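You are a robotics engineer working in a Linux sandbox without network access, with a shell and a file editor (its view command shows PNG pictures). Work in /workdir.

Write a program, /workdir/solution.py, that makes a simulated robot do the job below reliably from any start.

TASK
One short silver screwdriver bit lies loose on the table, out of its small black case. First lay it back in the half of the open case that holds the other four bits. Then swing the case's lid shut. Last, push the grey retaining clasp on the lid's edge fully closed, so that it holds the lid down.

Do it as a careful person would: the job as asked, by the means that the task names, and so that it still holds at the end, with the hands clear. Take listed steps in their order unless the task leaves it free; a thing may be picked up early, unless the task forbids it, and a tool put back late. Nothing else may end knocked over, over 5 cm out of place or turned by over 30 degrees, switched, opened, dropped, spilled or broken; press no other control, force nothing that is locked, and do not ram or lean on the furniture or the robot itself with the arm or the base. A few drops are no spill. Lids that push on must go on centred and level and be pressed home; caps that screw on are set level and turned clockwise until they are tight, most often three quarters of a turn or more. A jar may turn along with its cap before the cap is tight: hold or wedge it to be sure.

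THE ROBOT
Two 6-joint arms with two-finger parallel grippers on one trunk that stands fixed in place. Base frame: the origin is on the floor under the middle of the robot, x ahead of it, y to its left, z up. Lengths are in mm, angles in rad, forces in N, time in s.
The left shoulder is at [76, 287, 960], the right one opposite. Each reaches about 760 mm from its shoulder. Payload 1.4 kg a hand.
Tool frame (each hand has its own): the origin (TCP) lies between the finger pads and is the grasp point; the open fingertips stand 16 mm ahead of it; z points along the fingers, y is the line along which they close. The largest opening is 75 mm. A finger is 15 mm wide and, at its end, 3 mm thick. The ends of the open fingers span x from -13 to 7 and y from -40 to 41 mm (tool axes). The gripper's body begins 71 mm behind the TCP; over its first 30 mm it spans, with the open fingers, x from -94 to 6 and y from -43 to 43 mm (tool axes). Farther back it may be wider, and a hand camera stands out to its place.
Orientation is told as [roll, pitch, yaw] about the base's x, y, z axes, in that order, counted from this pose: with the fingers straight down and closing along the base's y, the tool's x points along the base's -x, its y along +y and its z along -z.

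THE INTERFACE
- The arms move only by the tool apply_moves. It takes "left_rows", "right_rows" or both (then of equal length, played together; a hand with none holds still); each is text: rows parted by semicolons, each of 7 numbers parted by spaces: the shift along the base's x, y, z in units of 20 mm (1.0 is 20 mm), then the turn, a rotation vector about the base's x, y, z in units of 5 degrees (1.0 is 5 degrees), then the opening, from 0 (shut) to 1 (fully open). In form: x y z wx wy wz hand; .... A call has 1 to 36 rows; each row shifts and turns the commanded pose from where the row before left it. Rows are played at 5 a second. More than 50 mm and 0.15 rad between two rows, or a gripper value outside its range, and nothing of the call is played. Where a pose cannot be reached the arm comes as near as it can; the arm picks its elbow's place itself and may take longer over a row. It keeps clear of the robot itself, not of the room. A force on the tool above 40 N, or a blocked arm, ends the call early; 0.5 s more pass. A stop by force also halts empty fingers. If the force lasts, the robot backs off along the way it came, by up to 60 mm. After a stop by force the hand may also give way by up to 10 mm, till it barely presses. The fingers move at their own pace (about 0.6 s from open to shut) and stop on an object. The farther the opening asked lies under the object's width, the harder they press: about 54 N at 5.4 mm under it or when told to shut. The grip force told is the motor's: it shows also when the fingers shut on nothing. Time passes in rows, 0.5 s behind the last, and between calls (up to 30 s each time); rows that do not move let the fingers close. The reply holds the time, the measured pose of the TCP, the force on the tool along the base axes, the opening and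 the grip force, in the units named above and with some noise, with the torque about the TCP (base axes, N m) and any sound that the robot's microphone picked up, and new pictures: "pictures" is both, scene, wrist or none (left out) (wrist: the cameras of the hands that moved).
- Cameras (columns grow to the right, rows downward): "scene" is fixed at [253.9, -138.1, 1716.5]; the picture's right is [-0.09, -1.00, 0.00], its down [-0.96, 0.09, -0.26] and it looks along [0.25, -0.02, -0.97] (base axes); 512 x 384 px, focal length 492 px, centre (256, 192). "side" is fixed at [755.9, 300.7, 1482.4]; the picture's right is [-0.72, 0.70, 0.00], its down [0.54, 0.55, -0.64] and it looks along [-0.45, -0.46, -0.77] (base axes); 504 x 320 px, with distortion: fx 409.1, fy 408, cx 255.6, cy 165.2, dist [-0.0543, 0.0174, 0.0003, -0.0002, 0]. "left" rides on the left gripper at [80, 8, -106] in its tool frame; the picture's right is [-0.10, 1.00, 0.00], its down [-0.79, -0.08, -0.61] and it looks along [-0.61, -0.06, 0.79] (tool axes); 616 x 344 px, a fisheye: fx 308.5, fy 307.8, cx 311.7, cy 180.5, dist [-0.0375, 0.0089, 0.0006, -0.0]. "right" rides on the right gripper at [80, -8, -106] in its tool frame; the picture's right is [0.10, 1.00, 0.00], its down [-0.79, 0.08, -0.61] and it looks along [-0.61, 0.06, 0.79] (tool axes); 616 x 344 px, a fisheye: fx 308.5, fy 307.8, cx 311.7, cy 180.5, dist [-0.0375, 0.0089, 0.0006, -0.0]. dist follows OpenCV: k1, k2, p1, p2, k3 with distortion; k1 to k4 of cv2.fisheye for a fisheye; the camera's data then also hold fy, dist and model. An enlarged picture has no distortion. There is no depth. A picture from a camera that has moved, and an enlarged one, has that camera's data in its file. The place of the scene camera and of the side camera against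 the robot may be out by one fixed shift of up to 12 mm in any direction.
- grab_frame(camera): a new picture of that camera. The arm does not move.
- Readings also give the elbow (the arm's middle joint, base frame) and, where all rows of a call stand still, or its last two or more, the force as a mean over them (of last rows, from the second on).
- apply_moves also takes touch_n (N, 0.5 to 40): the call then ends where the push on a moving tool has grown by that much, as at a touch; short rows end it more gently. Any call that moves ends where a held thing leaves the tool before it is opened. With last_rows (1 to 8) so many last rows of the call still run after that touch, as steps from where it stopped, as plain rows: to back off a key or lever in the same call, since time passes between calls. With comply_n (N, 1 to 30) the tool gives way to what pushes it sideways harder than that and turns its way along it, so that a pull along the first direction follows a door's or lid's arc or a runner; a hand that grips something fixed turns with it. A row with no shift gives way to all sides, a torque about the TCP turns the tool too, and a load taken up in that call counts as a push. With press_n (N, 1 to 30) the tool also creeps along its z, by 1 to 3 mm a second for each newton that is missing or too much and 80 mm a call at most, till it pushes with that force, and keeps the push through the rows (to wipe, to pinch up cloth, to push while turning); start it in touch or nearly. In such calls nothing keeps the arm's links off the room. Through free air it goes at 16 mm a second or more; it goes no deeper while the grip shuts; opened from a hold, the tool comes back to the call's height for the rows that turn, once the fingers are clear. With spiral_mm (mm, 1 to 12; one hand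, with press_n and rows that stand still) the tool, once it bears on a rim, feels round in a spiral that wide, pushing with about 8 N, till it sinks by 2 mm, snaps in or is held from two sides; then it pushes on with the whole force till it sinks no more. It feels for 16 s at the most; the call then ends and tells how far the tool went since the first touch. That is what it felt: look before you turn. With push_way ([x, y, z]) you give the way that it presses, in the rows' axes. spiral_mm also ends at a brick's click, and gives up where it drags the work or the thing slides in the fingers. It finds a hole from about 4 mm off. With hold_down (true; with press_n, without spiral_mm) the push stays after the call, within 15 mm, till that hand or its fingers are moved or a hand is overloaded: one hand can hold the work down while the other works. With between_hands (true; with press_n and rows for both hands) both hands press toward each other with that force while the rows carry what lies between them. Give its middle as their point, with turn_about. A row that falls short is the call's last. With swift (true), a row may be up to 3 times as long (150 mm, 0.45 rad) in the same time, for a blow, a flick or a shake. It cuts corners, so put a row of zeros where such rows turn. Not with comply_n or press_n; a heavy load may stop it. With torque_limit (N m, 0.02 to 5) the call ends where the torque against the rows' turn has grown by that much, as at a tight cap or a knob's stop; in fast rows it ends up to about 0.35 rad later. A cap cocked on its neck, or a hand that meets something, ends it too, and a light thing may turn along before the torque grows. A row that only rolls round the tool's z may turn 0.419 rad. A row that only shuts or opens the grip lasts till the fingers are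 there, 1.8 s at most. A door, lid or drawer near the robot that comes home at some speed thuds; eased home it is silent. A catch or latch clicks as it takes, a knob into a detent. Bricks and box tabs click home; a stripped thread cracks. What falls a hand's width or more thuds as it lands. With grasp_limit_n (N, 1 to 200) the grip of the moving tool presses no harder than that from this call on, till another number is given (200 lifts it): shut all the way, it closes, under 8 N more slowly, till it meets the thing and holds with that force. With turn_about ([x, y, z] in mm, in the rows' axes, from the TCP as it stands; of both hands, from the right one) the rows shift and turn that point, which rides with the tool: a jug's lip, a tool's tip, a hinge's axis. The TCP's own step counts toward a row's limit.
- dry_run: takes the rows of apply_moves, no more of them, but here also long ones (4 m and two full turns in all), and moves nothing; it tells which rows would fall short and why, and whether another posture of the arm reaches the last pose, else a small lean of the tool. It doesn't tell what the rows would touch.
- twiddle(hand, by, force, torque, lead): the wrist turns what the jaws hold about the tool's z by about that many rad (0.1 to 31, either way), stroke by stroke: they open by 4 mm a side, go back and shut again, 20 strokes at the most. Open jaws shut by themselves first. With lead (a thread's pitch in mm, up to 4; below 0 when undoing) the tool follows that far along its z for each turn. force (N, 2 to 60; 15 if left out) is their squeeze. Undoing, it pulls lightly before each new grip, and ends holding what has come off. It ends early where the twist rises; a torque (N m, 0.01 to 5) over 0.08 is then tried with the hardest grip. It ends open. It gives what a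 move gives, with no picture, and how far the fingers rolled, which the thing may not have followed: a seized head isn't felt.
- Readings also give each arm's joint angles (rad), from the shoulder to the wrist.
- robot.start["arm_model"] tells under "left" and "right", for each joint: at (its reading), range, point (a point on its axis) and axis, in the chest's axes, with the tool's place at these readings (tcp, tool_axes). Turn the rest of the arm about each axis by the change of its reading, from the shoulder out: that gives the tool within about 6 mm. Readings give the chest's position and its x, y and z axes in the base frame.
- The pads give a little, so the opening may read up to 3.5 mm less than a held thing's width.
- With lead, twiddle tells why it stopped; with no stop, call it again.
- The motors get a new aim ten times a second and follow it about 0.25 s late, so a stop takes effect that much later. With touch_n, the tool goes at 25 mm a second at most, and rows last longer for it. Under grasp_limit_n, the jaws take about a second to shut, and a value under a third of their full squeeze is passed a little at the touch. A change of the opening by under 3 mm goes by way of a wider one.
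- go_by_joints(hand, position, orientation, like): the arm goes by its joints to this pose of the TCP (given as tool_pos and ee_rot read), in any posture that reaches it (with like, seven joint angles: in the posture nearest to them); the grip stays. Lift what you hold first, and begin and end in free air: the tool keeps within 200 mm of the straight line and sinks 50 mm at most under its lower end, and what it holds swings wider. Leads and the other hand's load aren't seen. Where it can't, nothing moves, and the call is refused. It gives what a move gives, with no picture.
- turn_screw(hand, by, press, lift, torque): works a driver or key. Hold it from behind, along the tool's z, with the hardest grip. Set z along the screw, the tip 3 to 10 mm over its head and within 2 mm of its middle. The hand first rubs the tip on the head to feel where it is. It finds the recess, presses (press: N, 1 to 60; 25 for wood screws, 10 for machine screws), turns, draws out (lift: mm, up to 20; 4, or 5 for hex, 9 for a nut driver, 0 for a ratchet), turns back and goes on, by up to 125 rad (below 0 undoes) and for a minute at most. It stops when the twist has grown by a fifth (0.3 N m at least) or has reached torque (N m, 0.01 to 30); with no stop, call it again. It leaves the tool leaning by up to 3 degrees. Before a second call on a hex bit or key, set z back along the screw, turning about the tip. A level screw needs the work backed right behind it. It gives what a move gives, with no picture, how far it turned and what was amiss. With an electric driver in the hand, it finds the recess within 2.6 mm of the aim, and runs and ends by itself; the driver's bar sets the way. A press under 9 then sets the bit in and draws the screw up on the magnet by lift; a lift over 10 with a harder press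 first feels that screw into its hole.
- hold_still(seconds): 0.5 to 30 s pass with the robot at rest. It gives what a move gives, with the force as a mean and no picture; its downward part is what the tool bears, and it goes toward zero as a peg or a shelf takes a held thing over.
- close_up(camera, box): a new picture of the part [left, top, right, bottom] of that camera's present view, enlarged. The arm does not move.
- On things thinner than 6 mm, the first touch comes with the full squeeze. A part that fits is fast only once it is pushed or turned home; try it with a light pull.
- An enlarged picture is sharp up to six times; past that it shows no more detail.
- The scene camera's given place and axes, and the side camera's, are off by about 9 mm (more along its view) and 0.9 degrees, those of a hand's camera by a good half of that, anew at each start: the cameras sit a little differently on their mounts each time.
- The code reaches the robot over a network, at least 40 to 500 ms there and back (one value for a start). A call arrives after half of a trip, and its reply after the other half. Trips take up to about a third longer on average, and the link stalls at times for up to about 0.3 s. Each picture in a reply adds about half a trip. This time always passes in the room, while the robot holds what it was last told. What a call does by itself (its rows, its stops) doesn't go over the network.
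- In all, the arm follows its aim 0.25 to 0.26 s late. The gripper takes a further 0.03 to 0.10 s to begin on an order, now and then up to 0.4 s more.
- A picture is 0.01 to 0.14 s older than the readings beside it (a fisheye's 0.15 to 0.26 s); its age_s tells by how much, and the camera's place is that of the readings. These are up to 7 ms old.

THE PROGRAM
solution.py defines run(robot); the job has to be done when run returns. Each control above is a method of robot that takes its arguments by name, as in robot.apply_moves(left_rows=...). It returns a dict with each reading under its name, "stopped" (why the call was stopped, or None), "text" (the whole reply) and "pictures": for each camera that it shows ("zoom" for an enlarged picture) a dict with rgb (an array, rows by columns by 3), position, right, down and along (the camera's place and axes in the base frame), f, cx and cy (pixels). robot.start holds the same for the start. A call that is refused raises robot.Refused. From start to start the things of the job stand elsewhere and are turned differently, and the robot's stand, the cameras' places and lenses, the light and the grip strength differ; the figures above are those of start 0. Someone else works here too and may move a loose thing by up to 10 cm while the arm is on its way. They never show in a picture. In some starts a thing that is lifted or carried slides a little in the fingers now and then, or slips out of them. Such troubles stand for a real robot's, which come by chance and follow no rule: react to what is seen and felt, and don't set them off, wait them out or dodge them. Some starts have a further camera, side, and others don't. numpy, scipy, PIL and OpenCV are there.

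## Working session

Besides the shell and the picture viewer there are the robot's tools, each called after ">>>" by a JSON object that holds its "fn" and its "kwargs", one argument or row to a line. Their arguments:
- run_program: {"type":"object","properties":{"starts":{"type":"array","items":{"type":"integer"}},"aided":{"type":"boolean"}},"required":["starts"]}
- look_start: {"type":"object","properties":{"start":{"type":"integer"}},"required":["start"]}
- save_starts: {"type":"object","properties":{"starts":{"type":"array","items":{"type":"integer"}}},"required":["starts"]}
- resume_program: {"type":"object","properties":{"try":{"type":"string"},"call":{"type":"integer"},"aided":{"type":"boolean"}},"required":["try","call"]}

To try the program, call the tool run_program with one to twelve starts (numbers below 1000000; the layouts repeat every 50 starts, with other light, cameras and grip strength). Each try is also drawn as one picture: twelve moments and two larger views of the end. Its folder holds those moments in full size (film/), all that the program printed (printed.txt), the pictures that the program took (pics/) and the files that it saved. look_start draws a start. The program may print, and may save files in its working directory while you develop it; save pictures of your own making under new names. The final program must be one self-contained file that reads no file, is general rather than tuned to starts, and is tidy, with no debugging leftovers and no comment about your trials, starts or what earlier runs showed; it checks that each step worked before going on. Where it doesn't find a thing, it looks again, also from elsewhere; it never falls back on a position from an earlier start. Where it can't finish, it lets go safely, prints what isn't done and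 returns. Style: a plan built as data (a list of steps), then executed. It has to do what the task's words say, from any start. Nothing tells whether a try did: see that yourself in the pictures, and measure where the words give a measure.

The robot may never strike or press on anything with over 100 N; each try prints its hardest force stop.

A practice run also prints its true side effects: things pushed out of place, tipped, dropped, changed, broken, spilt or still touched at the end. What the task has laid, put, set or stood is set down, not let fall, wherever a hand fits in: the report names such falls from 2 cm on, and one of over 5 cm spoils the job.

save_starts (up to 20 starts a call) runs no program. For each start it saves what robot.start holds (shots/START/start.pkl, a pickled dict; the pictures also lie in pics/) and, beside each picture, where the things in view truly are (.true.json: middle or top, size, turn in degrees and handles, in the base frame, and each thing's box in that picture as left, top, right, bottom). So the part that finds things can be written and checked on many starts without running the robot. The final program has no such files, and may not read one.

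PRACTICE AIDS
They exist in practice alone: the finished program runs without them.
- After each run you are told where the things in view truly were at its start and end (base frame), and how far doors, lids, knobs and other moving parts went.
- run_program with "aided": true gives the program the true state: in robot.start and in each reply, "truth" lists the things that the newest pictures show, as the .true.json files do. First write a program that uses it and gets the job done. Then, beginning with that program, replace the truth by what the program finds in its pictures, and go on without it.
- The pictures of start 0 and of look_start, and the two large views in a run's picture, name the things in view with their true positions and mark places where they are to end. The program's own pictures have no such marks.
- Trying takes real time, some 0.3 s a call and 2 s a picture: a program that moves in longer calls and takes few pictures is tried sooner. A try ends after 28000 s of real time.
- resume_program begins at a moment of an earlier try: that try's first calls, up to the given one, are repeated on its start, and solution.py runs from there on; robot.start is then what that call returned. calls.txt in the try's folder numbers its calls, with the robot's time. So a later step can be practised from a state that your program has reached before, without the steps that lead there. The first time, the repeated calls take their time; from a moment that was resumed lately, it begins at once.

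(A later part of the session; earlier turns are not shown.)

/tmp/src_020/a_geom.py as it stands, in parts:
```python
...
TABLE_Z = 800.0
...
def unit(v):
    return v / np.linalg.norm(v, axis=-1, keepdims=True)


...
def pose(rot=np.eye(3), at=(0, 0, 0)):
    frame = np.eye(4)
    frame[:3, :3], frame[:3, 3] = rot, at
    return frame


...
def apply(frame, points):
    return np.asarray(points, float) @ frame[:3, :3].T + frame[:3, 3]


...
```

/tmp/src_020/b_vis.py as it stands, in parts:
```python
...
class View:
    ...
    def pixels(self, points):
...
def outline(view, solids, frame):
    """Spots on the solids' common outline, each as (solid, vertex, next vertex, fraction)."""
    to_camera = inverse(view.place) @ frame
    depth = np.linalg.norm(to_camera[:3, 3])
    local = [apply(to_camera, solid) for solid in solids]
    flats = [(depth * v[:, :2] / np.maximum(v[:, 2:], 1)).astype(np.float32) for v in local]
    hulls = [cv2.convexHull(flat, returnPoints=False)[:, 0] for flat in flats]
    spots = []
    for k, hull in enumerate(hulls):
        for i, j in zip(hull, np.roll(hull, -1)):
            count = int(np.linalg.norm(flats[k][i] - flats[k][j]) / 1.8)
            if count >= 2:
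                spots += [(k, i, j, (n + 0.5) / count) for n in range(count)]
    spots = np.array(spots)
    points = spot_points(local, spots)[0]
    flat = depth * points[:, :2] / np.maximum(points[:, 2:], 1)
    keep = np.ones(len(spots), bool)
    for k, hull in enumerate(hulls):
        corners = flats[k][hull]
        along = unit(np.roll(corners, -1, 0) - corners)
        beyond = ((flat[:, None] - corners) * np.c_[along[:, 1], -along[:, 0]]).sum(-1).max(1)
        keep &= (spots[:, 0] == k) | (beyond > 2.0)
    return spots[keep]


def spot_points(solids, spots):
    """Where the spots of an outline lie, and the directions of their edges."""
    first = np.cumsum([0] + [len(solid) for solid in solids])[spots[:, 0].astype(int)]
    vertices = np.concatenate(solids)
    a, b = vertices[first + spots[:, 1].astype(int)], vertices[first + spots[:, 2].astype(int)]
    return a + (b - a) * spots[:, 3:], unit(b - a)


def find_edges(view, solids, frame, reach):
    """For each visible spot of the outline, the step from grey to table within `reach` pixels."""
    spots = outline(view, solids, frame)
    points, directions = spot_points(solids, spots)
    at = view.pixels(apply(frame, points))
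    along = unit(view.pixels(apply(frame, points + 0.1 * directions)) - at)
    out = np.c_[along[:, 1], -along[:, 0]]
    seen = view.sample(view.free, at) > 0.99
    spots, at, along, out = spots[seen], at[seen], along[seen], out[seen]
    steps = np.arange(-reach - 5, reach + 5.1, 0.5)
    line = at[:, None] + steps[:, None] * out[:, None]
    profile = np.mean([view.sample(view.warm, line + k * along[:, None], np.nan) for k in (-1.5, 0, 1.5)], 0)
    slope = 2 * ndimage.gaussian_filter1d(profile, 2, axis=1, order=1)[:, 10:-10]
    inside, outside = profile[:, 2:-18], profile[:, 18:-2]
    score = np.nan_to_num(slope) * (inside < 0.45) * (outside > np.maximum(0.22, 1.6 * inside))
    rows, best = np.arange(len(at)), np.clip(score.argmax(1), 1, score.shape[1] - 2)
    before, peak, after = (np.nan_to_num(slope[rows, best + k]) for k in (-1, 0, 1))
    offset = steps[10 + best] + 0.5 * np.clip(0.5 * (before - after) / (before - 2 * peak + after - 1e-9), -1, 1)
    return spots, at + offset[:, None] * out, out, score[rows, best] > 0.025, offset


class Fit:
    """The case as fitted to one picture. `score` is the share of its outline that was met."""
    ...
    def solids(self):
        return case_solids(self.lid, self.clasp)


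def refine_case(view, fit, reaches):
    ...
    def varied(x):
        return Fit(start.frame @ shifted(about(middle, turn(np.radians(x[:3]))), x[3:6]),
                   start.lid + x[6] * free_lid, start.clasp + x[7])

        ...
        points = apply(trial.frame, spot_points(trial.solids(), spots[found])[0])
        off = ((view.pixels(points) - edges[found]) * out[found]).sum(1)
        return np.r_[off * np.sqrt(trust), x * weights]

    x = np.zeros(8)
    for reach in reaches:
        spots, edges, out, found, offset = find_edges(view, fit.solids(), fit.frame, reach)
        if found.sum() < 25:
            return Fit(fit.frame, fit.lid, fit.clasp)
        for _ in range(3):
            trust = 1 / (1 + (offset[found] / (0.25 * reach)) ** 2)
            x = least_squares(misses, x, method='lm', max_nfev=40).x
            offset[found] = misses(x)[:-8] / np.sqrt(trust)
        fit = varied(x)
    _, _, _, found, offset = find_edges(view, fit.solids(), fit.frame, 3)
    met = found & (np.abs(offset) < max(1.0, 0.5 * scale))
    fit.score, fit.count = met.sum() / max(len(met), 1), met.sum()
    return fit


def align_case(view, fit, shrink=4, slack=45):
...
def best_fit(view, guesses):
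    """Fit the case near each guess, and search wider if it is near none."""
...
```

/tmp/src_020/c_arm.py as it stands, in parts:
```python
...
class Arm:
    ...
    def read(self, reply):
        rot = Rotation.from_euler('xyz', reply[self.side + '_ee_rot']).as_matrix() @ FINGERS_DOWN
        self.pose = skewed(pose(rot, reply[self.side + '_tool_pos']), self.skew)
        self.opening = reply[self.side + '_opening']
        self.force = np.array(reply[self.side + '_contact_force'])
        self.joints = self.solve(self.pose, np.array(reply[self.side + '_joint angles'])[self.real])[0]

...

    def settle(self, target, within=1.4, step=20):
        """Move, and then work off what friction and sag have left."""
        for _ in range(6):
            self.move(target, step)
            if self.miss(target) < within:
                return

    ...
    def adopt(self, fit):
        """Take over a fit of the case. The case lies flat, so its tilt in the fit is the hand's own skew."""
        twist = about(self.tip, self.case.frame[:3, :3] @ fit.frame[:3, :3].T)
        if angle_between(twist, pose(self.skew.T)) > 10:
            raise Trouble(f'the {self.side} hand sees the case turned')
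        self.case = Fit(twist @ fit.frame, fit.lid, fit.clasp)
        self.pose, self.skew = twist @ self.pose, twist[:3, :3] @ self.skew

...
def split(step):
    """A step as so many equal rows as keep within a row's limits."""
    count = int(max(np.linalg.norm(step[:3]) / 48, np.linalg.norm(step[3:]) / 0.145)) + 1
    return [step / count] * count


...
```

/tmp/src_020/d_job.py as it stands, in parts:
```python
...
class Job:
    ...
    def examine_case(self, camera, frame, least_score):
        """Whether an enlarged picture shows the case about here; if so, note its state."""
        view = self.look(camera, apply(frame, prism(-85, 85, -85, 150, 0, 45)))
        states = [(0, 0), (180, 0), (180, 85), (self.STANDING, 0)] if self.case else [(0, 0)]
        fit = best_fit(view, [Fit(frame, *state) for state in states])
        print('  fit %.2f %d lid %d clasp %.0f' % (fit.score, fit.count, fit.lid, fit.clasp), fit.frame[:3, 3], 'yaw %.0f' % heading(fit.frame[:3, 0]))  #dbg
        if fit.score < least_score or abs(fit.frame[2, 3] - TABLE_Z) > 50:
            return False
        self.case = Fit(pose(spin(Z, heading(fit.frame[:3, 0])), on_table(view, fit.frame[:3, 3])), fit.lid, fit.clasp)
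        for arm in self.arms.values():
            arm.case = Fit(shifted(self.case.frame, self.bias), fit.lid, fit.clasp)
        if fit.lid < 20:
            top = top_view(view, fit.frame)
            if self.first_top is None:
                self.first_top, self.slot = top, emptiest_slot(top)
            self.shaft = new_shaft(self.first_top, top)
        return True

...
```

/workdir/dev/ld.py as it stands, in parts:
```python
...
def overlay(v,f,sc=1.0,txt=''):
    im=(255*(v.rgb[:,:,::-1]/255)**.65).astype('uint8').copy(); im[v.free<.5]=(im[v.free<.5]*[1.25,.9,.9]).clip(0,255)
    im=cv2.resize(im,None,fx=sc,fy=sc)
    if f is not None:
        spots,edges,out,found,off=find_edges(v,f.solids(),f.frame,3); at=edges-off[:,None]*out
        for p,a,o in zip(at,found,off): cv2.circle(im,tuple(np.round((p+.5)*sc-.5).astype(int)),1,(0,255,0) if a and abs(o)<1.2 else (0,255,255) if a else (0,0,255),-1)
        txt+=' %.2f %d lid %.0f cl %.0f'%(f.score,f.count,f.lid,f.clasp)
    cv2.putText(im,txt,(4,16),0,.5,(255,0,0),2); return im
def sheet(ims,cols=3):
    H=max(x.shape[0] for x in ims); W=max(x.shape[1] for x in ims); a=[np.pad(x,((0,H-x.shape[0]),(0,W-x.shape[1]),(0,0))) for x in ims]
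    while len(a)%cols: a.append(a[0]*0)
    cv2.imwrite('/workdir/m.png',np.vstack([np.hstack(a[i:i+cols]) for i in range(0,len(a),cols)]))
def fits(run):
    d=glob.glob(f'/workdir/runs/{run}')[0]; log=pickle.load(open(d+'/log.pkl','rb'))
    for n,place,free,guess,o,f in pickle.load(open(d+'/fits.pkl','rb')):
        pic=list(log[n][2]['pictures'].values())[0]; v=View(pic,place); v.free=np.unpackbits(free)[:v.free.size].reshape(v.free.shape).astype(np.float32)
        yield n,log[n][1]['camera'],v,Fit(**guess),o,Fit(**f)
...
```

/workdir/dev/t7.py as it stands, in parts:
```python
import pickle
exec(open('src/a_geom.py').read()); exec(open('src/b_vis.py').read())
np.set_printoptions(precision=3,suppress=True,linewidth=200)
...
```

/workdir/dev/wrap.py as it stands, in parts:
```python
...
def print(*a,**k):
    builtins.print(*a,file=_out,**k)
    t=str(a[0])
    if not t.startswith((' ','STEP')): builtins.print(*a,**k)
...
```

```bash
cd /workdir && python3 - <<'EOF'
import re
def sub(path, old, new):
    s=open(path).read(); assert s.count(old)==1,(path,old,s.count(old)); open(path,'w').write(s.replace(old,new))
B,C,D='src/b_vis.py','src/c_arm.py','src/d_job.py'
# outline
sub(B,'''    depth = np.linalg.norm(to_camera[:3, 3])
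    local = [apply(to_camera, solid) for solid in solids]
    flats = [(depth * v[:, :2] / np.maximum(v[:, 2:], 1)).astype(np.float32) for v in local]
    hulls''','''    depth = np.linalg.norm(to_camera[:3, 3])
    local = [apply(to_camera, solid) for solid in solids]
    flats = [(depth * v[:, :2] / np.maximum(v[:, 2:], 1)).astype(np.float32) for v in local]
    hulls''')
sub(B,'''    points = spot_points(local, spots)[0]
    flat = depth * points[:, :2] / np.maximum(points[:, 2:], 1)
    keep = np.ones(len(spots), bool)
    for k, hull in enumerate(hulls):
        corners = flats[k][hull]
        along = unit(np.roll(corners, -1, 0) - corners)
        beyond = ((flat[:, None] - corners) * np.c_[along[:, 1], -along[:, 0]]).sum(-1).max(1)
        keep &= (spots[:, 0] == k) | (beyond > 2.0)
    return spots[keep]
''','''    points, directions = spot_points(flats, spots)
    probes = points + normals(directions)
    keep = np.ones(len(spots), bool)
    for k, hull in enumerate(hulls):
        corners = flats[k][hull]
        beyond = ((probes[:, None] - corners) * normals(np.roll(corners, -1, 0) - corners)).sum(-1).max(1)
        keep &= (spots[:, 0] == k) | (beyond > 1)
    return spots[keep]


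def normals(directions):
    return unit(np.c_[directions[:, 1], -directions[:, 0]])
''')
sub(B,"    out = np.c_[along[:, 1], -along[:, 0]]\n","    out = normals(along)\n")
sub(B,"start.lid + x[6] * free_lid, start.clasp + x[7])","start.lid + x[6] * free_lid, np.clip(start.clasp + x[7], -5, 95))")
sub(C,"pose(self.skew.T)) > 10:","pose(self.skew.T)) > 14:")
sub(C,'''    def settle(self, target, within=1.4, step=20):
        """Move, and then work off what friction and sag have left."""
        for _ in range(6):''','''    def settle(self, target, within=2.0, step=20):
        """Move, and then work off what friction and sag have left."""
        for _ in range(3):''')
EOF
cat > dev/t35.py <<'EOF'
exec(open('dev/ld.py').read())
# refit all recorded fits, compare
for run in sys.argv[2:]:
  for d in sorted(glob.glob('/workdir/runs/%s*'%run)):
    name=d.split('/')[-1]
    for n,cam,v,g,states,f in fits(name):
        if cam not in sys.argv[1].split(','): continue
        new=best_fit(v,[Fit(g.frame,*s) for s in states])
        dd=np.linalg.norm(apply(new.frame,(0,0,10))-apply(f.frame,(0,0,10)))
        if dd>float(1.5 if cam in('left','right') else 6) or abs(new.lid-f.lid)>4 or abs(new.clasp-f.clasp)>12 or new.score<f.score-.08 or (cam in('scene','side') and f.lid>160):
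            print(name,n,cam,'old %.2f %d lid %.0f cl %.0f'%(f.score,f.count,f.lid,f.clasp),f.frame[:3,3],'new %.2f %d lid %.0f cl %.0f'%(new.score,new.count,new.lid,new.clasp),new.frame[:3,3],flush=True)
EOF
(python3 dev/t35.py scene,side 020 019 > /tmp/a.txt &) ; python3 dev/t35.py left,right 020 019 > /tmp/b.txt; sleep 20; cat /tmp/a.txt; echo; cat /tmp/b.txt
```

```text
020_start120 105 scene old 0.99 140 lid 180 cl -2 [449.7 -44.1 797.7] new 0.98 191 lid 180 cl -2 [449.9 -44.1 797.2]
020_start120 128 scene old 1.00 105 lid 180 cl 87 [449.9 -44.6 797.4] new 0.99 176 lid 180 cl 88 [450.1 -44.6 796.9]
020_start121 111 scene old 0.85 159 lid 174 cl 18 [443.8  53.2 781.6] new 0.81 162 lid 180 cl 6 [443.4  54.1 787.8]
020_start121 132 scene old 0.72 79 lid 180 cl 85 [447.1  51.3 773.8] new 0.75 137 lid 180 cl 85 [443.5  53.8 787.8]
020_start121 134 scene old 0.57 109 lid 174 cl 0 [443.9  52.5 780.9] new 0.77 141 lid 180 cl 85 [443.5  53.9 787.6]
020_start121 135 scene old 0.48 54 lid 178 cl 5 [430.8 100.8 917.5] new 0.34 67 lid 180 cl 9 [490.7  21.1 670.5]
020_start121 136 side old 1.00 133 lid 180 cl 85 [453.4  49.9 807.8] new 1.00 184 lid 180 cl 85 [452.5  49.1 806.4]
020_start122 84 scene old 0.86 138 lid 180 cl 3 [502.2 -64.7 812.9] new 0.89 174 lid 180 cl -1 [502.1 -64.4 813. ]
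020_start122 116 scene old 0.78 89 lid 180 cl 85 [501.3 -64.8 814.3] new 0.87 152 lid 180 cl 95 [501.8 -64.4 812.9]
020_start123 90 scene old 1.00 139 lid 180 cl 3 [546.5 -29.5 790.2] new 0.99 190 lid 180 cl 3 [546.5 -29.5 790.2]
020_start123 116 scene old 1.00 107 lid 180 cl 87 [546.4 -29.2 790.1] new 0.99 175 lid 180 cl 87 [546.4 -29.1 790. ]
020_start124 89 scene old 0.76 130 lid 180 cl -5 [494.5  58.7 810.4] new 0.74 149 lid 180 cl -5 [495.4  58.8 808. ]
020_start124 91 scene old 0.85 145 lid 180 cl -6 [494.6  58.6 810.2] new 0.73 147 lid 180 cl -5 [495.3  58.8 808.1]
020_start124 128 scene old 0.73 89 lid 180 cl 92 [494.3  56.9 811.7] new 0.68 121 lid 180 cl 92 [494.8  57.8 810.2]
020_start124 130 scene old 1.00 94 lid 180 cl -82 [494.2  58.  811.7] new 0.56 102 lid 180 cl 95 [494.4  57.2 811.3]
020_start124 167 scene old 0.66 89 lid 180 cl 85 [495.   56.  810.9] new 0.68 122 lid 180 cl 93 [495.4  56.8 809.9]
020_start124 169 scene old 0.72 88 lid 180 cl 91 [494.6  55.8 812. ] new 0.56 101 lid 180 cl 93 [495.   56.4 810.9]
020_start125 108 scene old 0.93 131 lid 180 cl -2 [505.8  16.9 803.2] new 0.72 140 lid 180 cl -3 [506.6  17.  801.5]
020_start125 140 scene old 0.89 90 lid 180 cl 88 [506.   16.9 803.1] new 0.58 128 lid 102 cl 0 [590.   44.7 608.9]
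020_start126 114 scene old 1.00 127 lid 180 cl 1 [562.2   0.8 818.7] new 0.73 143 lid 180 cl 2 [563.1   0.7 817.1]
020_start126 156 scene old 0.91 82 lid 180 cl 90 [562.3   0.2 819.1] new 0.67 117 lid 180 cl 93 [563.1   0.3 817.6]
020_start127 115 scene old 0.88 161 lid 180 cl 7 [506.5  43.9 779.2] new 0.89 179 lid 180 cl 5 [506.5  44.  779.1]
020_start127 157 scene old 0.81 108 lid 180 cl 85 [506.6  41.6 779.8] new 0.88 160 lid 180 cl 95 [506.9  41.7 778.9]
020_start128 121 scene old 0.89 123 lid 180 cl -2 [538.4 -36.9 803.4] new 0.86 166 lid 180 cl -5 [539.3 -37.  800.2]
020_start128 152 scene old 0.81 101 lid 180 cl -63 [538.2 -33.2 803.2] new 0.69 120 lid 180 cl 95 [539.3 -36.9 799.9]
020_start128 206 scene old 0.83 103 lid 180 cl 78 [538.2 -32.8 803.2] new 0.69 120 lid 180 cl 95 [539.  -36.7 800.7]
020_start129 102 scene old 0.83 112 lid 180 cl 10 [520.1  41.2 817.7] new 0.85 174 lid 180 cl 4 [519.8  41.6 818.5]
020_start129 134 scene old 0.73 61 lid 180 cl 85 [520.1  41.6 817. ] new 0.82 149 lid 180 cl 83 [519.9  42.1 817.4]
020_start129 136 scene old 0.71 60 lid 180 cl 85 [519.9  41.6 818. ] new 0.85 154 lid 180 cl 84 [519.7  42.1 818.4]
020_start130 88 scene old 0.81 109 lid 180 cl -24 [441.1  -4.8 797.6] new 0.89 179 lid 180 cl 10 [441.8  -3.8 792.2]
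020_start130 110 scene old 0.48 95 lid 112 cl 0 [441.2  -4.6 815.1] new 0.87 154 lid 180 cl 88 [442.2  -4.4 790.9]
020_start130 112 scene old 0.48 96 lid 112 cl 0 [441.1  -4.6 815.4] new 0.87 155 lid 180 cl 88 [442.2  -4.4 790.9]
020_start130 113 scene old 0.51 70 lid 180 cl -34 [433.5 -13.1 961.4] new 0.34 70 lid 180 cl -5 [437.9 -12.5 933. ]
020_start130 114 side old 1.00 172 lid 180 cl 88 [446.7   5.3 805.4] new 0.99 180 lid 180 cl 88 [446.5   5.4 805.1]
020_start131 116 scene old 0.90 128 lid 180 cl 2 [495.  -44.4 814.3] new 0.89 171 lid 180 cl -5 [495.8 -44.5 811.4]
020_start131 141 scene old 0.83 104 lid 180 cl 76 [495.3 -40.9 813.6] new 0.91 157 lid 180 cl 90 [496.  -45.4 811.2]
019_start102 97 scene old 0.81 110 lid 180 cl 10 [561.7   4.6 804.1] new 0.77 143 lid 180 cl 75 [559.9   4.6 794.2]
019_start102 99 scene old 0.82 111 lid 180 cl 11 [561.7   4.6 804.5] new 0.79 162 lid 174 cl 23 [563.    4.  806.4]
019_start102 145 scene old 0.80 97 lid 180 cl 61 [561.4  14.5 805.1] new 0.76 148 lid 180 cl 57 [558.9  14.4 793. ]
019_start102 147 scene old 0.79 96 lid 180 cl 60 [561.4  14.5 804.9] new 0.77 150 lid 180 cl 57 [558.9  14.5 793.2]
019_start102 186 scene old 0.72 60 lid 180 cl 85 [561.9  14.7 806.3] new 0.80 146 lid 180 cl 83 [559.4  14.9 793.4]
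019_start102 188 scene old 0.72 60 lid 180 cl 85 [561.9  14.7 806.3] new 0.81 147 lid 180 cl 83 [559.4  14.9 793.4]
019_start109 103 scene old 0.88 96 lid 180 cl -10 [501.8  41.  821.2] new 0.89 172 lid 180 cl -5 [503.2  42.1 814.1]
019_start109 133 scene old 0.87 88 lid 180 cl 88 [502.5  42.1 819. ] new 0.77 136 lid 180 cl 95 [503.   42.3 815.6]
019_start110 99 scene old 0.99 143 lid 180 cl -3 [563.5 -54.8 813.4] new 0.99 199 lid 181 cl -5 [563.4 -55.  813.7]
019_start110 133 scene old 0.99 109 lid 180 cl 87 [563.5 -54.5 813. ] new 0.98 183 lid 180 cl 87 [563.6 -54.5 812.8]
019_start111 98 scene old 0.94 74 lid 180 cl -2 [481.1  -8.1 809.5] new 0.97 192 lid 180 cl -4 [481.1  -8.7 810.3]
019_start111 134 scene old 0.87 61 lid 180 cl -41 [486.8  17.8 728.4] new 0.98 179 lid 180 cl 88 [481.3  -7.5 809.9]
019_start111 136 scene old 0.87 61 lid 180 cl 66 [486.8  17.9 728.4] new 0.99 181 lid 180 cl 88 [481.4  -7.4 809.7]
019_start111 138 side old 0.87 114 lid 180 cl 85 [461.4 -17.9 750.4] new 1.00 186 lid 180 cl 85 [496.9   7.2 806.9]
019_start113 80 scene old 0.86 145 lid 180 cl -5 [496.9  58.5 796. ] new 0.71 142 lid 180 cl -5 [496.7  59.  796. ]
019_start113 117 scene old 0.68 88 lid 180 cl 85 [496.3  58.7 797.3] new 0.79 139 lid 180 cl 90 [496.2  59.2 797.1]
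019_start113 119 scene old 0.68 88 lid 180 cl 85 [496.3  58.7 797.2] new 0.70 124 lid 180 cl 89 [496.2  59.4 797.1]

020_start120 117 right old 0.97 92 lid 180 cl -2 [449.  -44.2 805. ] new 0.83 139 lid 180 cl -4 [449.  -44.3 805. ]
020_start121 125 right old 0.79 113 lid 180 cl 86 [455.9  47.7 803. ] new 0.70 109 lid 180 cl 87 [455.9  47.5 803. ]
020_start122 53 right old 0.97 195 lid 0 cl 0 [494.9 -48.7 805. ] new 0.88 203 lid 0 cl 0 [494.9 -48.7 805. ]
020_start122 65 left old 0.88 187 lid 0 cl 5 [497.9 -48.8 806.7] new 0.76 170 lid 0 cl 5 [498.1 -50.  806.3]
020_start122 105 right old 0.98 135 lid 180 cl -3 [499.4 -47.8 805.6] new 0.89 151 lid 180 cl -3 [499.4 -47.7 805.6]
020_start123 52 right old 0.94 236 lid 0 cl 1 [554.7 -51.2 796.4] new 0.85 239 lid 0 cl 1 [554.7 -51.2 796.4]
020_start123 54 right old 0.78 176 lid 0 cl 0 [556.1 -52.7 796. ] new 0.61 159 lid 0 cl -0 [556.  -54.  796.2]
020_start123 61 right old 0.73 173 lid 0 cl -1 [557.8 -54.  793.9] new 0.65 170 lid 0 cl -1 [557.8 -54.1 793.9]
020_start124 9 right old 0.88 146 lid 0 cl 1 [500.2  52.6 801. ] new 0.70 139 lid 0 cl 2 [500.1  51.4 801.5]
020_start124 28 right old 0.63 142 lid 0 cl -17 [504.5  55.2 795.3] new 0.45 120 lid 0 cl -5 [503.8  53.9 795.3]
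020_start124 36 right old 0.94 118 lid 0 cl -17 [499.3  51.4 799.4] new 0.83 125 lid 0 cl -5 [499.3  51.4 799.4]
020_start124 43 right old 0.89 117 lid 0 cl -17 [500.2  53.4 803.2] new 0.78 121 lid 0 cl -5 [500.2  53.4 803.1]
020_start124 46 right old 0.87 114 lid 0 cl -17 [499.9  53.6 803.6] new 0.76 119 lid 0 cl -5 [499.9  53.6 803.6]
020_start124 51 right old 0.94 119 lid 0 cl -17 [499.5  53.2 802.3] new 0.81 122 lid 0 cl -5 [499.5  53.2 802.3]
020_start124 59 right old 0.82 174 lid 0 cl -0 [502.   50.7 801.3] new 0.73 178 lid 0 cl 0 [501.9  50.4 801.5]
020_start124 63 right old 0.89 191 lid 0 cl -0 [502.7  48.8 801.6] new 0.78 192 lid 0 cl -0 [502.7  48.8 801.6]
020_start124 98 right old 0.85 139 lid 180 cl -4 [499.5  53.1 803.4] new 0.77 135 lid 180 cl -5 [499.5  53.  803.5]
020_start124 104 right old 0.94 112 lid 180 cl -10 [499.6  49.5 805.8] new 0.74 96 lid 180 cl -5 [499.8  50.2 805.6]
020_start124 110 right old 0.81 129 lid 180 cl -10 [502.7  49.6 804.7] new 0.76 133 lid 180 cl -5 [502.9  51.3 804.1]
020_start124 116 right old 0.90 111 lid 180 cl -10 [502.2  49.2 803.9] new 0.85 111 lid 180 cl -5 [503.7  51.7 802.7]
020_start124 132 left old 0.68 128 lid 179 cl -82 [499.4  44.2 798.5] new 0.67 126 lid 183 cl -5 [499.3  44.8 799.4]
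020_start124 138 right old 0.53 79 lid 181 cl -82 [504.1  48.4 803.1] new 0.66 115 lid 179 cl -5 [504.4  51.1 801.6]
020_start124 145 right old 0.73 77 lid 178 cl -82 [501.4  49.  802.2] new 0.76 99 lid 179 cl -5 [502.4  51.  801.7]
020_start124 152 right old 0.70 80 lid 179 cl -82 [500.7  48.9 801.6] new 0.74 110 lid 178 cl -5 [501.1  50.6 800.9]
020_start125 34 right old 0.92 183 lid 0 cl -0 [505.6  -1.3 801.2] new 0.83 188 lid 0 cl -0 [505.6  -1.2 801.1]
020_start125 37 right old 0.95 121 lid 0 cl -0 [505.1  -3.1 800.5] new 0.87 130 lid 0 cl -0 [505.1  -3.1 800.5]
020_start125 44 right old 0.98 119 lid 0 cl -0 [504.4  -1.8 801.1] new 0.87 126 lid 0 cl -0 [504.4  -1.8 801.1]
020_start125 51 right old 0.97 113 lid 0 cl -0 [503.7  -1.7 800.9] new 0.84 117 lid 0 cl -0 [503.7  -1.7 800.9]
020_start125 59 right old 0.91 196 lid 0 cl 0 [501.5   6.4 791.9] new 0.83 204 lid 0 cl 0 [501.5   6.4 791.9]
020_start125 61 right old 0.87 183 lid 0 cl -0 [502.7   4.1 790.2] new 0.78 188 lid 0 cl -0 [502.7   4.  790.2]
020_start125 68 right old 0.91 190 lid 0 cl -0 [505.6   1.3 790.6] new 0.81 192 lid 0 cl 0 [505.6   1.2 790.6]
020_start125 74 right old 0.89 185 lid 0 cl -0 [505.2   2.  791. ] new 0.79 187 lid 0 cl -0 [505.2   2.  791. ]
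020_start125 100 right old 0.84 172 lid 138 cl -0 [503.8   3.  788.3] new 0.75 171 lid 138 cl -0 [503.8   3.  788.3]
020_start125 123 right old 0.74 111 lid 180 cl -9 [504.1   1.6 793.1] new 0.75 132 lid 180 cl -5 [504.2   3.3 792.6]
020_start125 127 right old 0.72 88 lid 180 cl -9 [505.    1.6 792.3] new 0.78 137 lid 180 cl -5 [505.2   3.9 791.6]
020_start126 11 right old 0.97 145 lid 0 cl 0 [554.7   6.4 806.6] new 0.84 146 lid 0 cl 0 [554.7   6.4 806.6]
020_start126 74 right old 0.91 224 lid 0 cl 0 [558.2   5.8 795.4] new 0.72 203 lid 0 cl 1 [558.1   4.7 795.7]
020_start126 81 right old 0.79 174 lid 0 cl -0 [551.5   1.8 796.2] new 0.70 174 lid 0 cl -0 [551.5   1.7 796.3]
020_start126 106 right old 0.83 189 lid 135 cl -0 [550.4   1.8 795.8] new 0.73 185 lid 135 cl -0 [550.4   1.8 795.8]
020_start126 132 right old 0.85 115 lid 180 cl -7 [550.9   3.2 799.1] new 0.70 102 lid 180 cl -5 [551.1   3.7 798.9]
020_start126 136 right old 0.88 120 lid 180 cl -7 [550.7   1.  796.9] new 0.68 102 lid 180 cl -5 [550.8   1.5 796.7]
020_start126 138 right old 0.82 116 lid 180 cl -7 [553.5   0.4 798.6] new 0.68 104 lid 180 cl -5 [554.6   1.4 798.1]
020_start126 145 right old 0.86 118 lid 180 cl -7 [553.5   0.7 794.6] new 0.75 111 lid 180 cl -5 [553.4   0.9 794.6]
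020_start127 38 right old 1.00 222 lid 0 cl 0 [490.6  67.6 810.8] new 0.90 225 lid 0 cl -5 [490.5  67.6 811. ]
020_start127 146 right old 0.94 123 lid 180 cl 0 [496.8  60.1 810.7] new 0.85 141 lid 180 cl 0 [496.7  60.1 810.7]
020_start128 154 left old 0.79 153 lid 180 cl -63 [551.9 -58.7 802.8] new 0.81 163 lid 180 cl -5 [551.9 -58.7 802.7]
020_start128 156 left old 0.65 88 lid 180 cl -63 [551.3 -58.6 803.4] new 0.72 136 lid 180 cl -5 [551.3 -58.7 803.3]
020_start128 163 right old 0.74 120 lid 180 cl -63 [548.9 -41.9 800.9] new 0.82 159 lid 180 cl -5 [548.9 -41.6 800.7]
020_start128 170 right old 0.60 86 lid 180 cl -63 [549.9 -43.  803.6] new 0.68 118 lid 180 cl -5 [550.2 -40.8 803. ]
020_start128 172 right old 0.56 84 lid 180 cl -63 [552.3 -44.2 801.5] new 0.63 112 lid 180 cl -5 [552.7 -41.9 800.9]
020_start128 179 right old 0.50 72 lid 180 cl -63 [551.8 -46.3 801.5] new 0.69 113 lid 180 cl -5 [552.2 -42.6 800.6]
020_start128 186 right old 0.73 85 lid 180 cl -63 [550.7 -46.5 801.5] new 0.73 105 lid 180 cl -5 [551.2 -43.6 800.7]
020_start128 192 right old 0.54 74 lid 180 cl -63 [551.4 -44.3 801.3] new 0.71 116 lid 180 cl -5 [551.7 -41.5 800.6]
020_start129 23 left old 0.94 314 lid 0 cl -75 [500.6  49.2 803. ] new 0.99 411 lid 0 cl -2 [500.6  49.2 802.9]
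020_start129 25 left old 0.93 328 lid 0 cl -71 [500.4  48.  802. ] new 0.98 321 lid 0 cl -5 [500.4  48.  802. ]
020_start129 45 left old 0.88 386 lid 0 cl -68 [501.2  47.6 803.9] new 0.79 417 lid 0 cl -5 [501.1  47.6 804. ]
020_start129 53 left old 0.96 247 lid 0 cl -68 [501.1  49.8 804.4] new 0.97 262 lid 0 cl -5 [501.1  49.8 804.4]
020_start129 57 left old 0.99 255 lid 0 cl -68 [501.4  49.4 804.3] new 0.99 269 lid 0 cl -5 [501.4  49.4 804.4]
020_start129 62 left old 0.99 263 lid 0 cl -22 [501.   49.1 804.1] new 0.99 274 lid 0 cl -5 [501.   49.1 804. ]
020_start129 70 right old 0.93 187 lid 0 cl -0 [497.5  47.4 807.9] new 0.84 203 lid 0 cl -0 [497.5  47.4 807.9]
020_start129 72 right old 0.97 193 lid 0 cl -0 [497.   50.3 809.8] new 0.88 204 lid 0 cl -0 [497.   50.3 809.8]
020_start129 75 right old 0.92 189 lid 0 cl -0 [496.3  50.6 809. ] new 0.82 198 lid 0 cl -0 [496.3  50.6 809. ]
020_start129 104 left old 0.90 131 lid 180 cl 10 [499.7  47.8 800.4] new 0.91 165 lid 180 cl -2 [499.7  47.7 800.3]
020_start130 71 left old 0.90 189 lid 0 cl 5 [452.3   1.9 803.8] new 0.80 177 lid 0 cl 4 [452.6   0.9 803.4]
020_start130 90 left old 0.81 136 lid 180 cl -1 [451.    2.9 805.6] new 0.70 126 lid 180 cl -5 [451.3   2.  804. ]
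020_start130 96 right old 0.88 136 lid 180 cl -24 [449.4   2.2 809. ] new 0.85 139 lid 180 cl -5 [449.4   2.6 808.8]
020_start130 99 right old 0.78 91 lid 180 cl -24 [448.7   1.5 810.8] new 0.86 147 lid 180 cl -5 [448.8   3.1 810.3]
020_start130 104 right old 0.96 114 lid 180 cl 93 [451.4  -1.8 809.7] new 0.86 134 lid 180 cl 93 [451.5  -1.6 809.7]
020_start131 79 right old 0.97 197 lid 0 cl 0 [496.6 -46.  799.6] new 0.88 208 lid 0 cl 0 [496.6 -45.9 799.6]
020_start131 124 right old 0.98 96 lid 180 cl -2 [499.1 -48.4 800.3] new 0.87 141 lid 180 cl -3 [499.  -48.6 800.4]
020_start131 130 right old 0.95 106 lid 180 cl -3 [499.4 -48.9 801.4] new 0.82 138 lid 180 cl -2 [499.4 -48.9 801.4]
019_start102 59 right old 0.96 219 lid 0 cl 0 [552.1  -0.4 805.1] new 0.85 220 lid 0 cl 0 [552.1  -0.4 805.1]
019_start102 88 right old 0.86 194 lid 136 cl -0 [549.7  -1.7 805.5] new 0.76 192 lid 136 cl -0 [549.7  -1.7 805.5]
019_start102 125 right old 0.84 124 lid 176 cl 8 [551.7   2.4 802.8] new 0.82 124 lid 180 cl 5 [551.1   0.2 805.4]
019_start102 137 right old 0.65 100 lid 180 cl 44 [551.6   9.2 798.3] new 0.60 97 lid 180 cl 47 [550.8   7.9 799.1]
019_start102 155 right old 0.68 144 lid 180 cl 44 [552.    7.9 799.5] new 0.61 138 lid 180 cl 47 [552.4   9.4 798.3]
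019_start102 164 right old 0.77 111 lid 180 cl 33 [547.8   9.  805.9] new 0.67 106 lid 180 cl 42 [548.3   9.9 805.1]
019_start102 171 right old 0.75 109 lid 183 cl 59 [547.5   7.6 808.7] new 0.69 108 lid 182 cl 57 [548.    9.2 807.5]
019_start102 179 right old 0.85 112 lid 180 cl 89 [549.7   9.1 809.4] new 0.74 103 lid 180 cl 89 [548.8   8.1 810.1]
019_start109 63 right old 0.95 174 lid 0 cl 0 [499.3  53.3 807.3] new 0.85 188 lid 0 cl 0 [499.3  53.3 807.3]
019_start109 65 right old 0.95 174 lid 0 cl 0 [498.8  54.4 809.2] new 0.86 189 lid 0 cl 0 [498.8  54.4 809.2]
019_start109 105 left old 0.96 165 lid 180 cl 2 [497.   43.9 797.5] new 0.78 148 lid 180 cl -5 [497.2  44.  796.6]
019_start109 112 right old 0.94 95 lid 180 cl -10 [500.5  54.8 808.1] new 0.74 117 lid 180 cl -5 [500.7  54.7 808. ]
019_start109 119 right old 0.91 82 lid 180 cl -10 [498.8  55.4 809.4] new 0.81 120 lid 180 cl -5 [498.8  56.  809.3]
019_start110 90 right old 0.75 164 lid 137 cl -1 [554.8 -50.2 795.5] new 0.62 152 lid 137 cl -1 [554.8 -50.1 795.5]
019_start110 115 right old 0.91 123 lid 180 cl -11 [551.8 -50.1 798.7] new 0.85 125 lid 180 cl -5 [552.2 -48.7 798.2]
019_start110 118 right old 0.93 124 lid 180 cl -10 [553.  -50.7 799. ] new 0.86 124 lid 180 cl -5 [553.5 -49.3 798.5]
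019_start110 119 right old 0.93 130 lid 178 cl -4 [553.6 -48.6 797.1] new 0.80 115 lid 179 cl -5 [553.1 -49.8 798.3]
019_start110 125 right old 0.79 103 lid 180 cl 90 [552.4 -51.5 797. ] new 0.72 99 lid 180 cl 90 [553.2 -50.  796. ]
019_start111 52 right old 0.97 183 lid 0 cl 0 [500.2  -0.7 809.1] new 0.88 198 lid 0 cl 0 [500.2  -0.7 809.1]
019_start111 59 right old 0.84 172 lid 0 cl -0 [498.8  -3.9 809.4] new 0.76 182 lid 0 cl -0 [498.9  -3.9 809.4]
019_start111 66 right old 0.89 177 lid 0 cl -0 [499.9  -5.  809.9] new 0.77 183 lid 0 cl -0 [499.9  -5.1 809.9]
019_start111 108 right old 0.94 87 lid 180 cl -2 [499.7  -0.1 809.5] new 0.79 129 lid 180 cl -4 [499.7  -0.2 809.6]
019_start113 50 right old 0.86 180 lid 0 cl -0 [500.8  49.2 804.1] new 0.76 181 lid 0 cl -0 [500.8  49.1 804.2]
019_start113 52 left old 0.85 176 lid 0 cl -16 [502.1  47.4 810. ] new 0.92 191 lid 0 cl -0 [502.   47.4 810. ]
019_start113 54 left old 0.85 179 lid 0 cl 5 [500.8  52.1 806. ] new 0.72 158 lid 0 cl -5 [501.1  50.1 805.7]
019_start113 104 right old 0.72 89 lid 180 cl -11 [502.5  47.1 805. ] new 0.80 137 lid 180 cl -5 [502.7  49.  804.5]
019_start113 105 right old 0.84 123 lid 176 cl -11 [502.9  50.5 801.4] new 0.77 132 lid 178 cl -5 [502.6  48.5 803.2]
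019_start113 109 right old 0.67 104 lid 180 cl 89 [500.5  45.1 801.3] new 0.59 101 lid 180 cl 90 [501.   48.4 799.2]
```

```bash
cd /workdir && cat > dev/t36.py <<'EOF'
exec(open('dev/ld.py').read())
ims=[]
for spec in sys.argv[1:]:
    run,N=spec.split(':')
    for n,cam,v,g,states,f in fits(run):
        if n==int(N):
            new=best_fit(v,[Fit(g.frame,*s) for s in states])
            p=v.pixels(apply(f.frame,np.concatenate(f.solids()))); lo=np.clip(p.min(0)-25,0,None).astype(int); hi=(p.max(0)+25).astype(int)
            sc=440/max(hi-lo); im=overlay(v,new,sc); lo=(lo*sc).astype(int); hi=(hi*sc).astype(int); im=im[lo[1]:hi[1],lo[0]:hi[0]].copy()
            cv2.putText(im,spec[-7:]+' %.2f %d l%.0f c%.0f'%(new.score,new.count,new.lid,new.clasp),(4,16),0,.5,(255,0,0),2); ims.append(im)
sheet(ims,3)
EOF
python3 dev/t36.py 020_start124:130 020_start125:140 020_start126:156 020_start123:54 020_start126:74 020_start124:104
```

```text
(no output)
```

View /workdir/m.png

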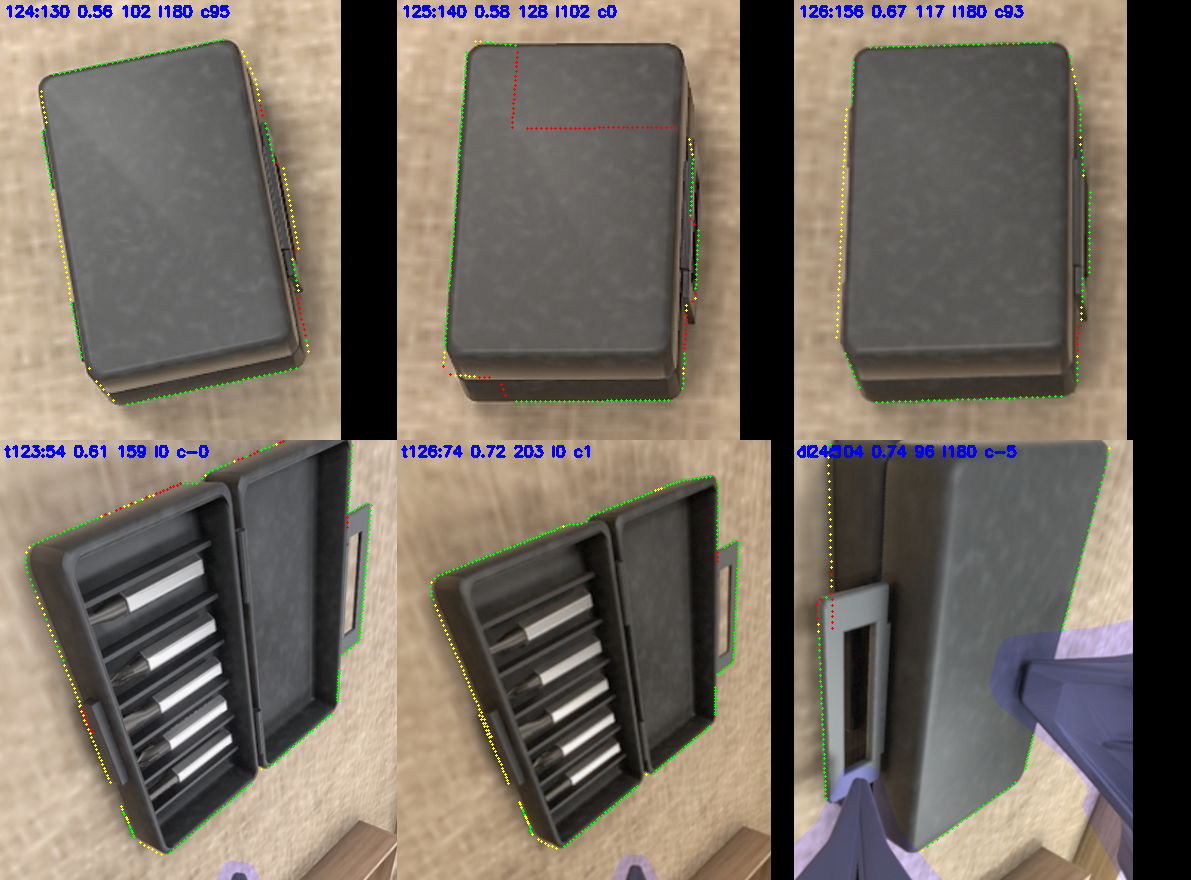

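```bash
cd /workdir && cat > dev/ed.py <<'EOF'
def sub(path, old, new):
    s=open(path).read(); assert s.count(old)==1,(path,old,s.count(old)); open(path,'w').write(s.replace(old,new))
A,B,C,D='src/a_geom.py','src/b_vis.py','src/c_arm.py','src/d_job.py'
EOF
python3 - <<'EOF'
exec(open('dev/ed.py').read())
sub(B,"np.clip(start.clasp + x[7], -5, 95))","np.clip(start.clasp + x[7], -15, 95))")
sub(B,'''        fit = varied(x)
    _, _, _, found, offset = find_edges(view, fit.solids(), fit.frame, 3)
    met = found & (np.abs(offset) < max(1.0, 0.5 * scale))
''','''        fit = varied(x)
        if abs(x[5]) > 45:
            return start
    tolerance = max(1.2, 0.8 * scale)
    _, _, _, found, offset = find_edges(view, fit.solids(), fit.frame, int(tolerance) + 2)
    met = found & (np.abs(offset) < tolerance)
''')
sub(B,'''            return Fit(fit.frame, fit.lid, fit.clasp)
        for _ in range(3):''','''            return start
        for _ in range(3):''')
sub(D,"if fit.score < least_score or abs(fit.frame[2, 3] - TABLE_Z) > 50:","if fit.score < least_score:")
EOF
cat > dev/t35.py <<'EOF'
exec(open('dev/ld.py').read())
R=[]
for run in sys.argv[2:]:
  for d in sorted(glob.glob('/workdir/runs/%s*'%run)):
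    name=d.split('/')[-1]
    for n,cam,v,g,states,f in fits(name):
        if cam not in sys.argv[1].split(','): continue
        new=best_fit(v,[Fit(g.frame,*s) for s in states])
        dd=np.linalg.norm(apply(new.frame,(0,0,10))-apply(f.frame,(0,0,10)))
        R.append((f.lid>160,f.score,new.score))
        if dd>float(3 if cam in('left','right') else 14) or abs(new.lid-f.lid)>7 or new.score<.72:
            print(name[4:],n,cam,'old %.2f %d l%.0f c%.0f'%(f.score,f.count,f.lid,f.clasp),'new %.2f %d l%.0f c%.0f'%(new.score,new.count,new.lid,new.clasp),'z %.0f d %.1f'%(new.frame[2,3],dd),flush=True)
R=np.array(R)
for k in (0,1): print(k,(R[:,0]==k).sum(),(100*np.percentile(R[R[:,0]==k,1:],[0,5,25,50],axis=0)).T)
EOF
(python3 dev/t35.py scene,side 020 019 > /tmp/a.txt &) ; python3 dev/t35.py left,right 020 019 > /tmp/b.txt; sleep 10; cat /tmp/a.txt; echo; cat /tmp/b.txt
```

```text
start121 132 scene old 0.72 79 l180 c85 new 0.85 155 l180 c85 z 788 d 14.7
start121 135 scene old 0.48 54 l178 c5 new 0.00 0 l0 c0 z 800 d 125.2
start124 130 scene old 1.00 94 l180 c-82 new 0.64 115 l180 c94 z 811 d 0.9
start124 169 scene old 0.72 88 l180 c91 new 0.66 119 l180 c93 z 811 d 1.3
start126 156 scene old 0.91 82 l180 c90 new 0.70 123 l180 c93 z 817 d 1.9
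start130 110 scene old 0.48 95 l112 c0 new 0.87 155 l180 c88 z 791 d 24.2
start130 112 scene old 0.48 96 l112 c0 new 0.87 155 l180 c88 z 791 d 24.5
start130 113 scene old 0.51 70 l180 c-34 new 0.33 59 l180 c85 z 729 d 236.5
start111 134 scene old 0.87 61 l180 c-41 new 0.99 181 l180 c88 z 810 d 85.5
start111 136 scene old 0.87 61 l180 c66 new 0.99 181 l180 c88 z 810 d 85.3
start111 137 scene old 0.49 135 l-3 c0 new 0.00 0 l0 c0 z 800 d 357.1
start111 138 side old 0.87 114 l180 c85 new 1.00 186 l180 c85 z 807 d 71.3
0 41 [[47.7 49.5 97.5 99.6]
 [ 0.  87.1 98.9 99.6]]
1 51 [[48.2 61.7 74.5 85. ]
 [ 0.  64.8 78.9 85.1]]

start120 93 left old 0.65 128 l83 c5 new 0.68 150 l83 c5 z 796 d 0.0
start121 99 left old 0.64 126 l83 c6 new 0.69 149 l82 c6 z 804 d 0.4
start121 113 left old 0.72 119 l178 c18 new 0.72 139 l177 c18 z 803 d 0.0
start122 72 left old 0.67 129 l82 c3 new 0.70 148 l82 c4 z 807 d 0.1
start123 54 right old 0.78 176 l0 c0 new 0.68 177 l0 c-0 z 796 d 1.4
start123 68 right old 0.67 154 l0 c-1 new 0.72 187 l0 c-0 z 794 d 0.3
start124 9 right old 0.88 146 l0 c1 new 0.71 142 l0 c2 z 802 d 1.2
start124 28 right old 0.63 142 l0 c-17 new 0.56 145 l0 c-15 z 796 d 2.1
start124 77 left old 0.64 124 l82 c4 new 0.68 144 l81 c3 z 798 d 0.1
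start124 81 right old 0.69 143 l137 c-0 new 0.69 161 l137 c-0 z 802 d 0.2
start124 132 left old 0.68 128 l179 c-82 new 0.69 136 l179 c-15 z 798 d 0.4
start124 145 right old 0.73 77 l178 c-82 new 0.76 97 l179 c-15 z 804 d 3.7
start124 152 right old 0.70 80 l179 c-82 new 0.70 99 l178 c-15 z 802 d 0.5
start124 160 right old 0.65 104 l180 c89 new 0.71 122 l179 c85 z 800 d 1.0
start126 59 right old 0.65 104 l0 c0 new 0.66 106 l0 c0 z 805 d 0.1
start126 66 right old 0.71 107 l0 c0 new 0.71 108 l0 c0 z 805 d 0.1
start126 102 left old 0.66 139 l82 c7 new 0.70 160 l82 c7 z 816 d 0.0
start128 109 left old 0.69 145 l81 c3 new 0.71 161 l81 c3 z 801 d 0.0
start128 163 right old 0.74 120 l180 c-63 new 0.70 136 l180 c-15 z 802 d 3.3
start128 170 right old 0.60 86 l180 c-63 new 0.63 107 l180 c-15 z 804 d 0.7
start128 186 right old 0.73 85 l180 c-63 new 0.67 94 l180 c-15 z 802 d 0.7
start129 45 left old 0.88 386 l0 c-68 new 0.56 289 l0 c-15 z 802 d 3.3
start129 90 left old 0.67 126 l81 c6 new 0.71 147 l81 c7 z 798 d 0.0
start129 110 right old 0.73 110 l180 c5 new 0.70 117 l180 c5 z 809 d 0.0
start130 76 left old 0.69 131 l82 c6 new 0.72 150 l82 c6 z 803 d 0.0
start130 90 left old 0.81 136 l180 c-1 new 0.71 131 l180 c-15 z 800 d 6.2
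start131 104 left old 0.69 133 l83 c4 new 0.72 152 l83 c4 z 799 d 0.0
start102 63 right old 0.73 161 l0 c-0 new 0.71 179 l0 c-0 z 806 d 0.2
start102 137 right old 0.65 100 l180 c44 new 0.68 110 l180 c47 z 799 d 1.6
start102 155 right old 0.68 144 l180 c44 new 0.68 153 l180 c47 z 798 d 1.7
start102 157 right old 0.69 114 l180 c44 new 0.70 124 l180 c45 z 805 d 0.7
start102 170 right old 0.72 106 l180 c48 new 0.72 113 l180 c47 z 806 d 0.1
start110 27 right old 0.69 144 l0 c1 new 0.74 160 l0 c3 z 798 d 3.0
start110 90 right old 0.75 164 l137 c-1 new 0.67 164 l137 c-1 z 795 d 0.1
start113 54 left old 0.85 179 l0 c5 new 0.66 148 l0 c-15 z 806 d 0.6
start113 105 right old 0.84 123 l176 c-11 new 0.85 146 l179 c-11 z 804 d 4.4
start113 109 right old 0.67 104 l180 c89 new 0.61 104 l180 c90 z 799 d 3.6
0 285 [[62.8 69.4 85.1 90.7]
 [55.8 70.8 82.6 89.2]]
1 115 [[50.  64.3 73.7 84.5]
 [60.8 69.6 77.2 83.8]]
```

```bash
cd /workdir && python3 dev/t36.py 020_start124:9 020_start129:45 019_start113:54 020_start130:90 020_start124:28 019_start113:109
```

```text
(no output)
```

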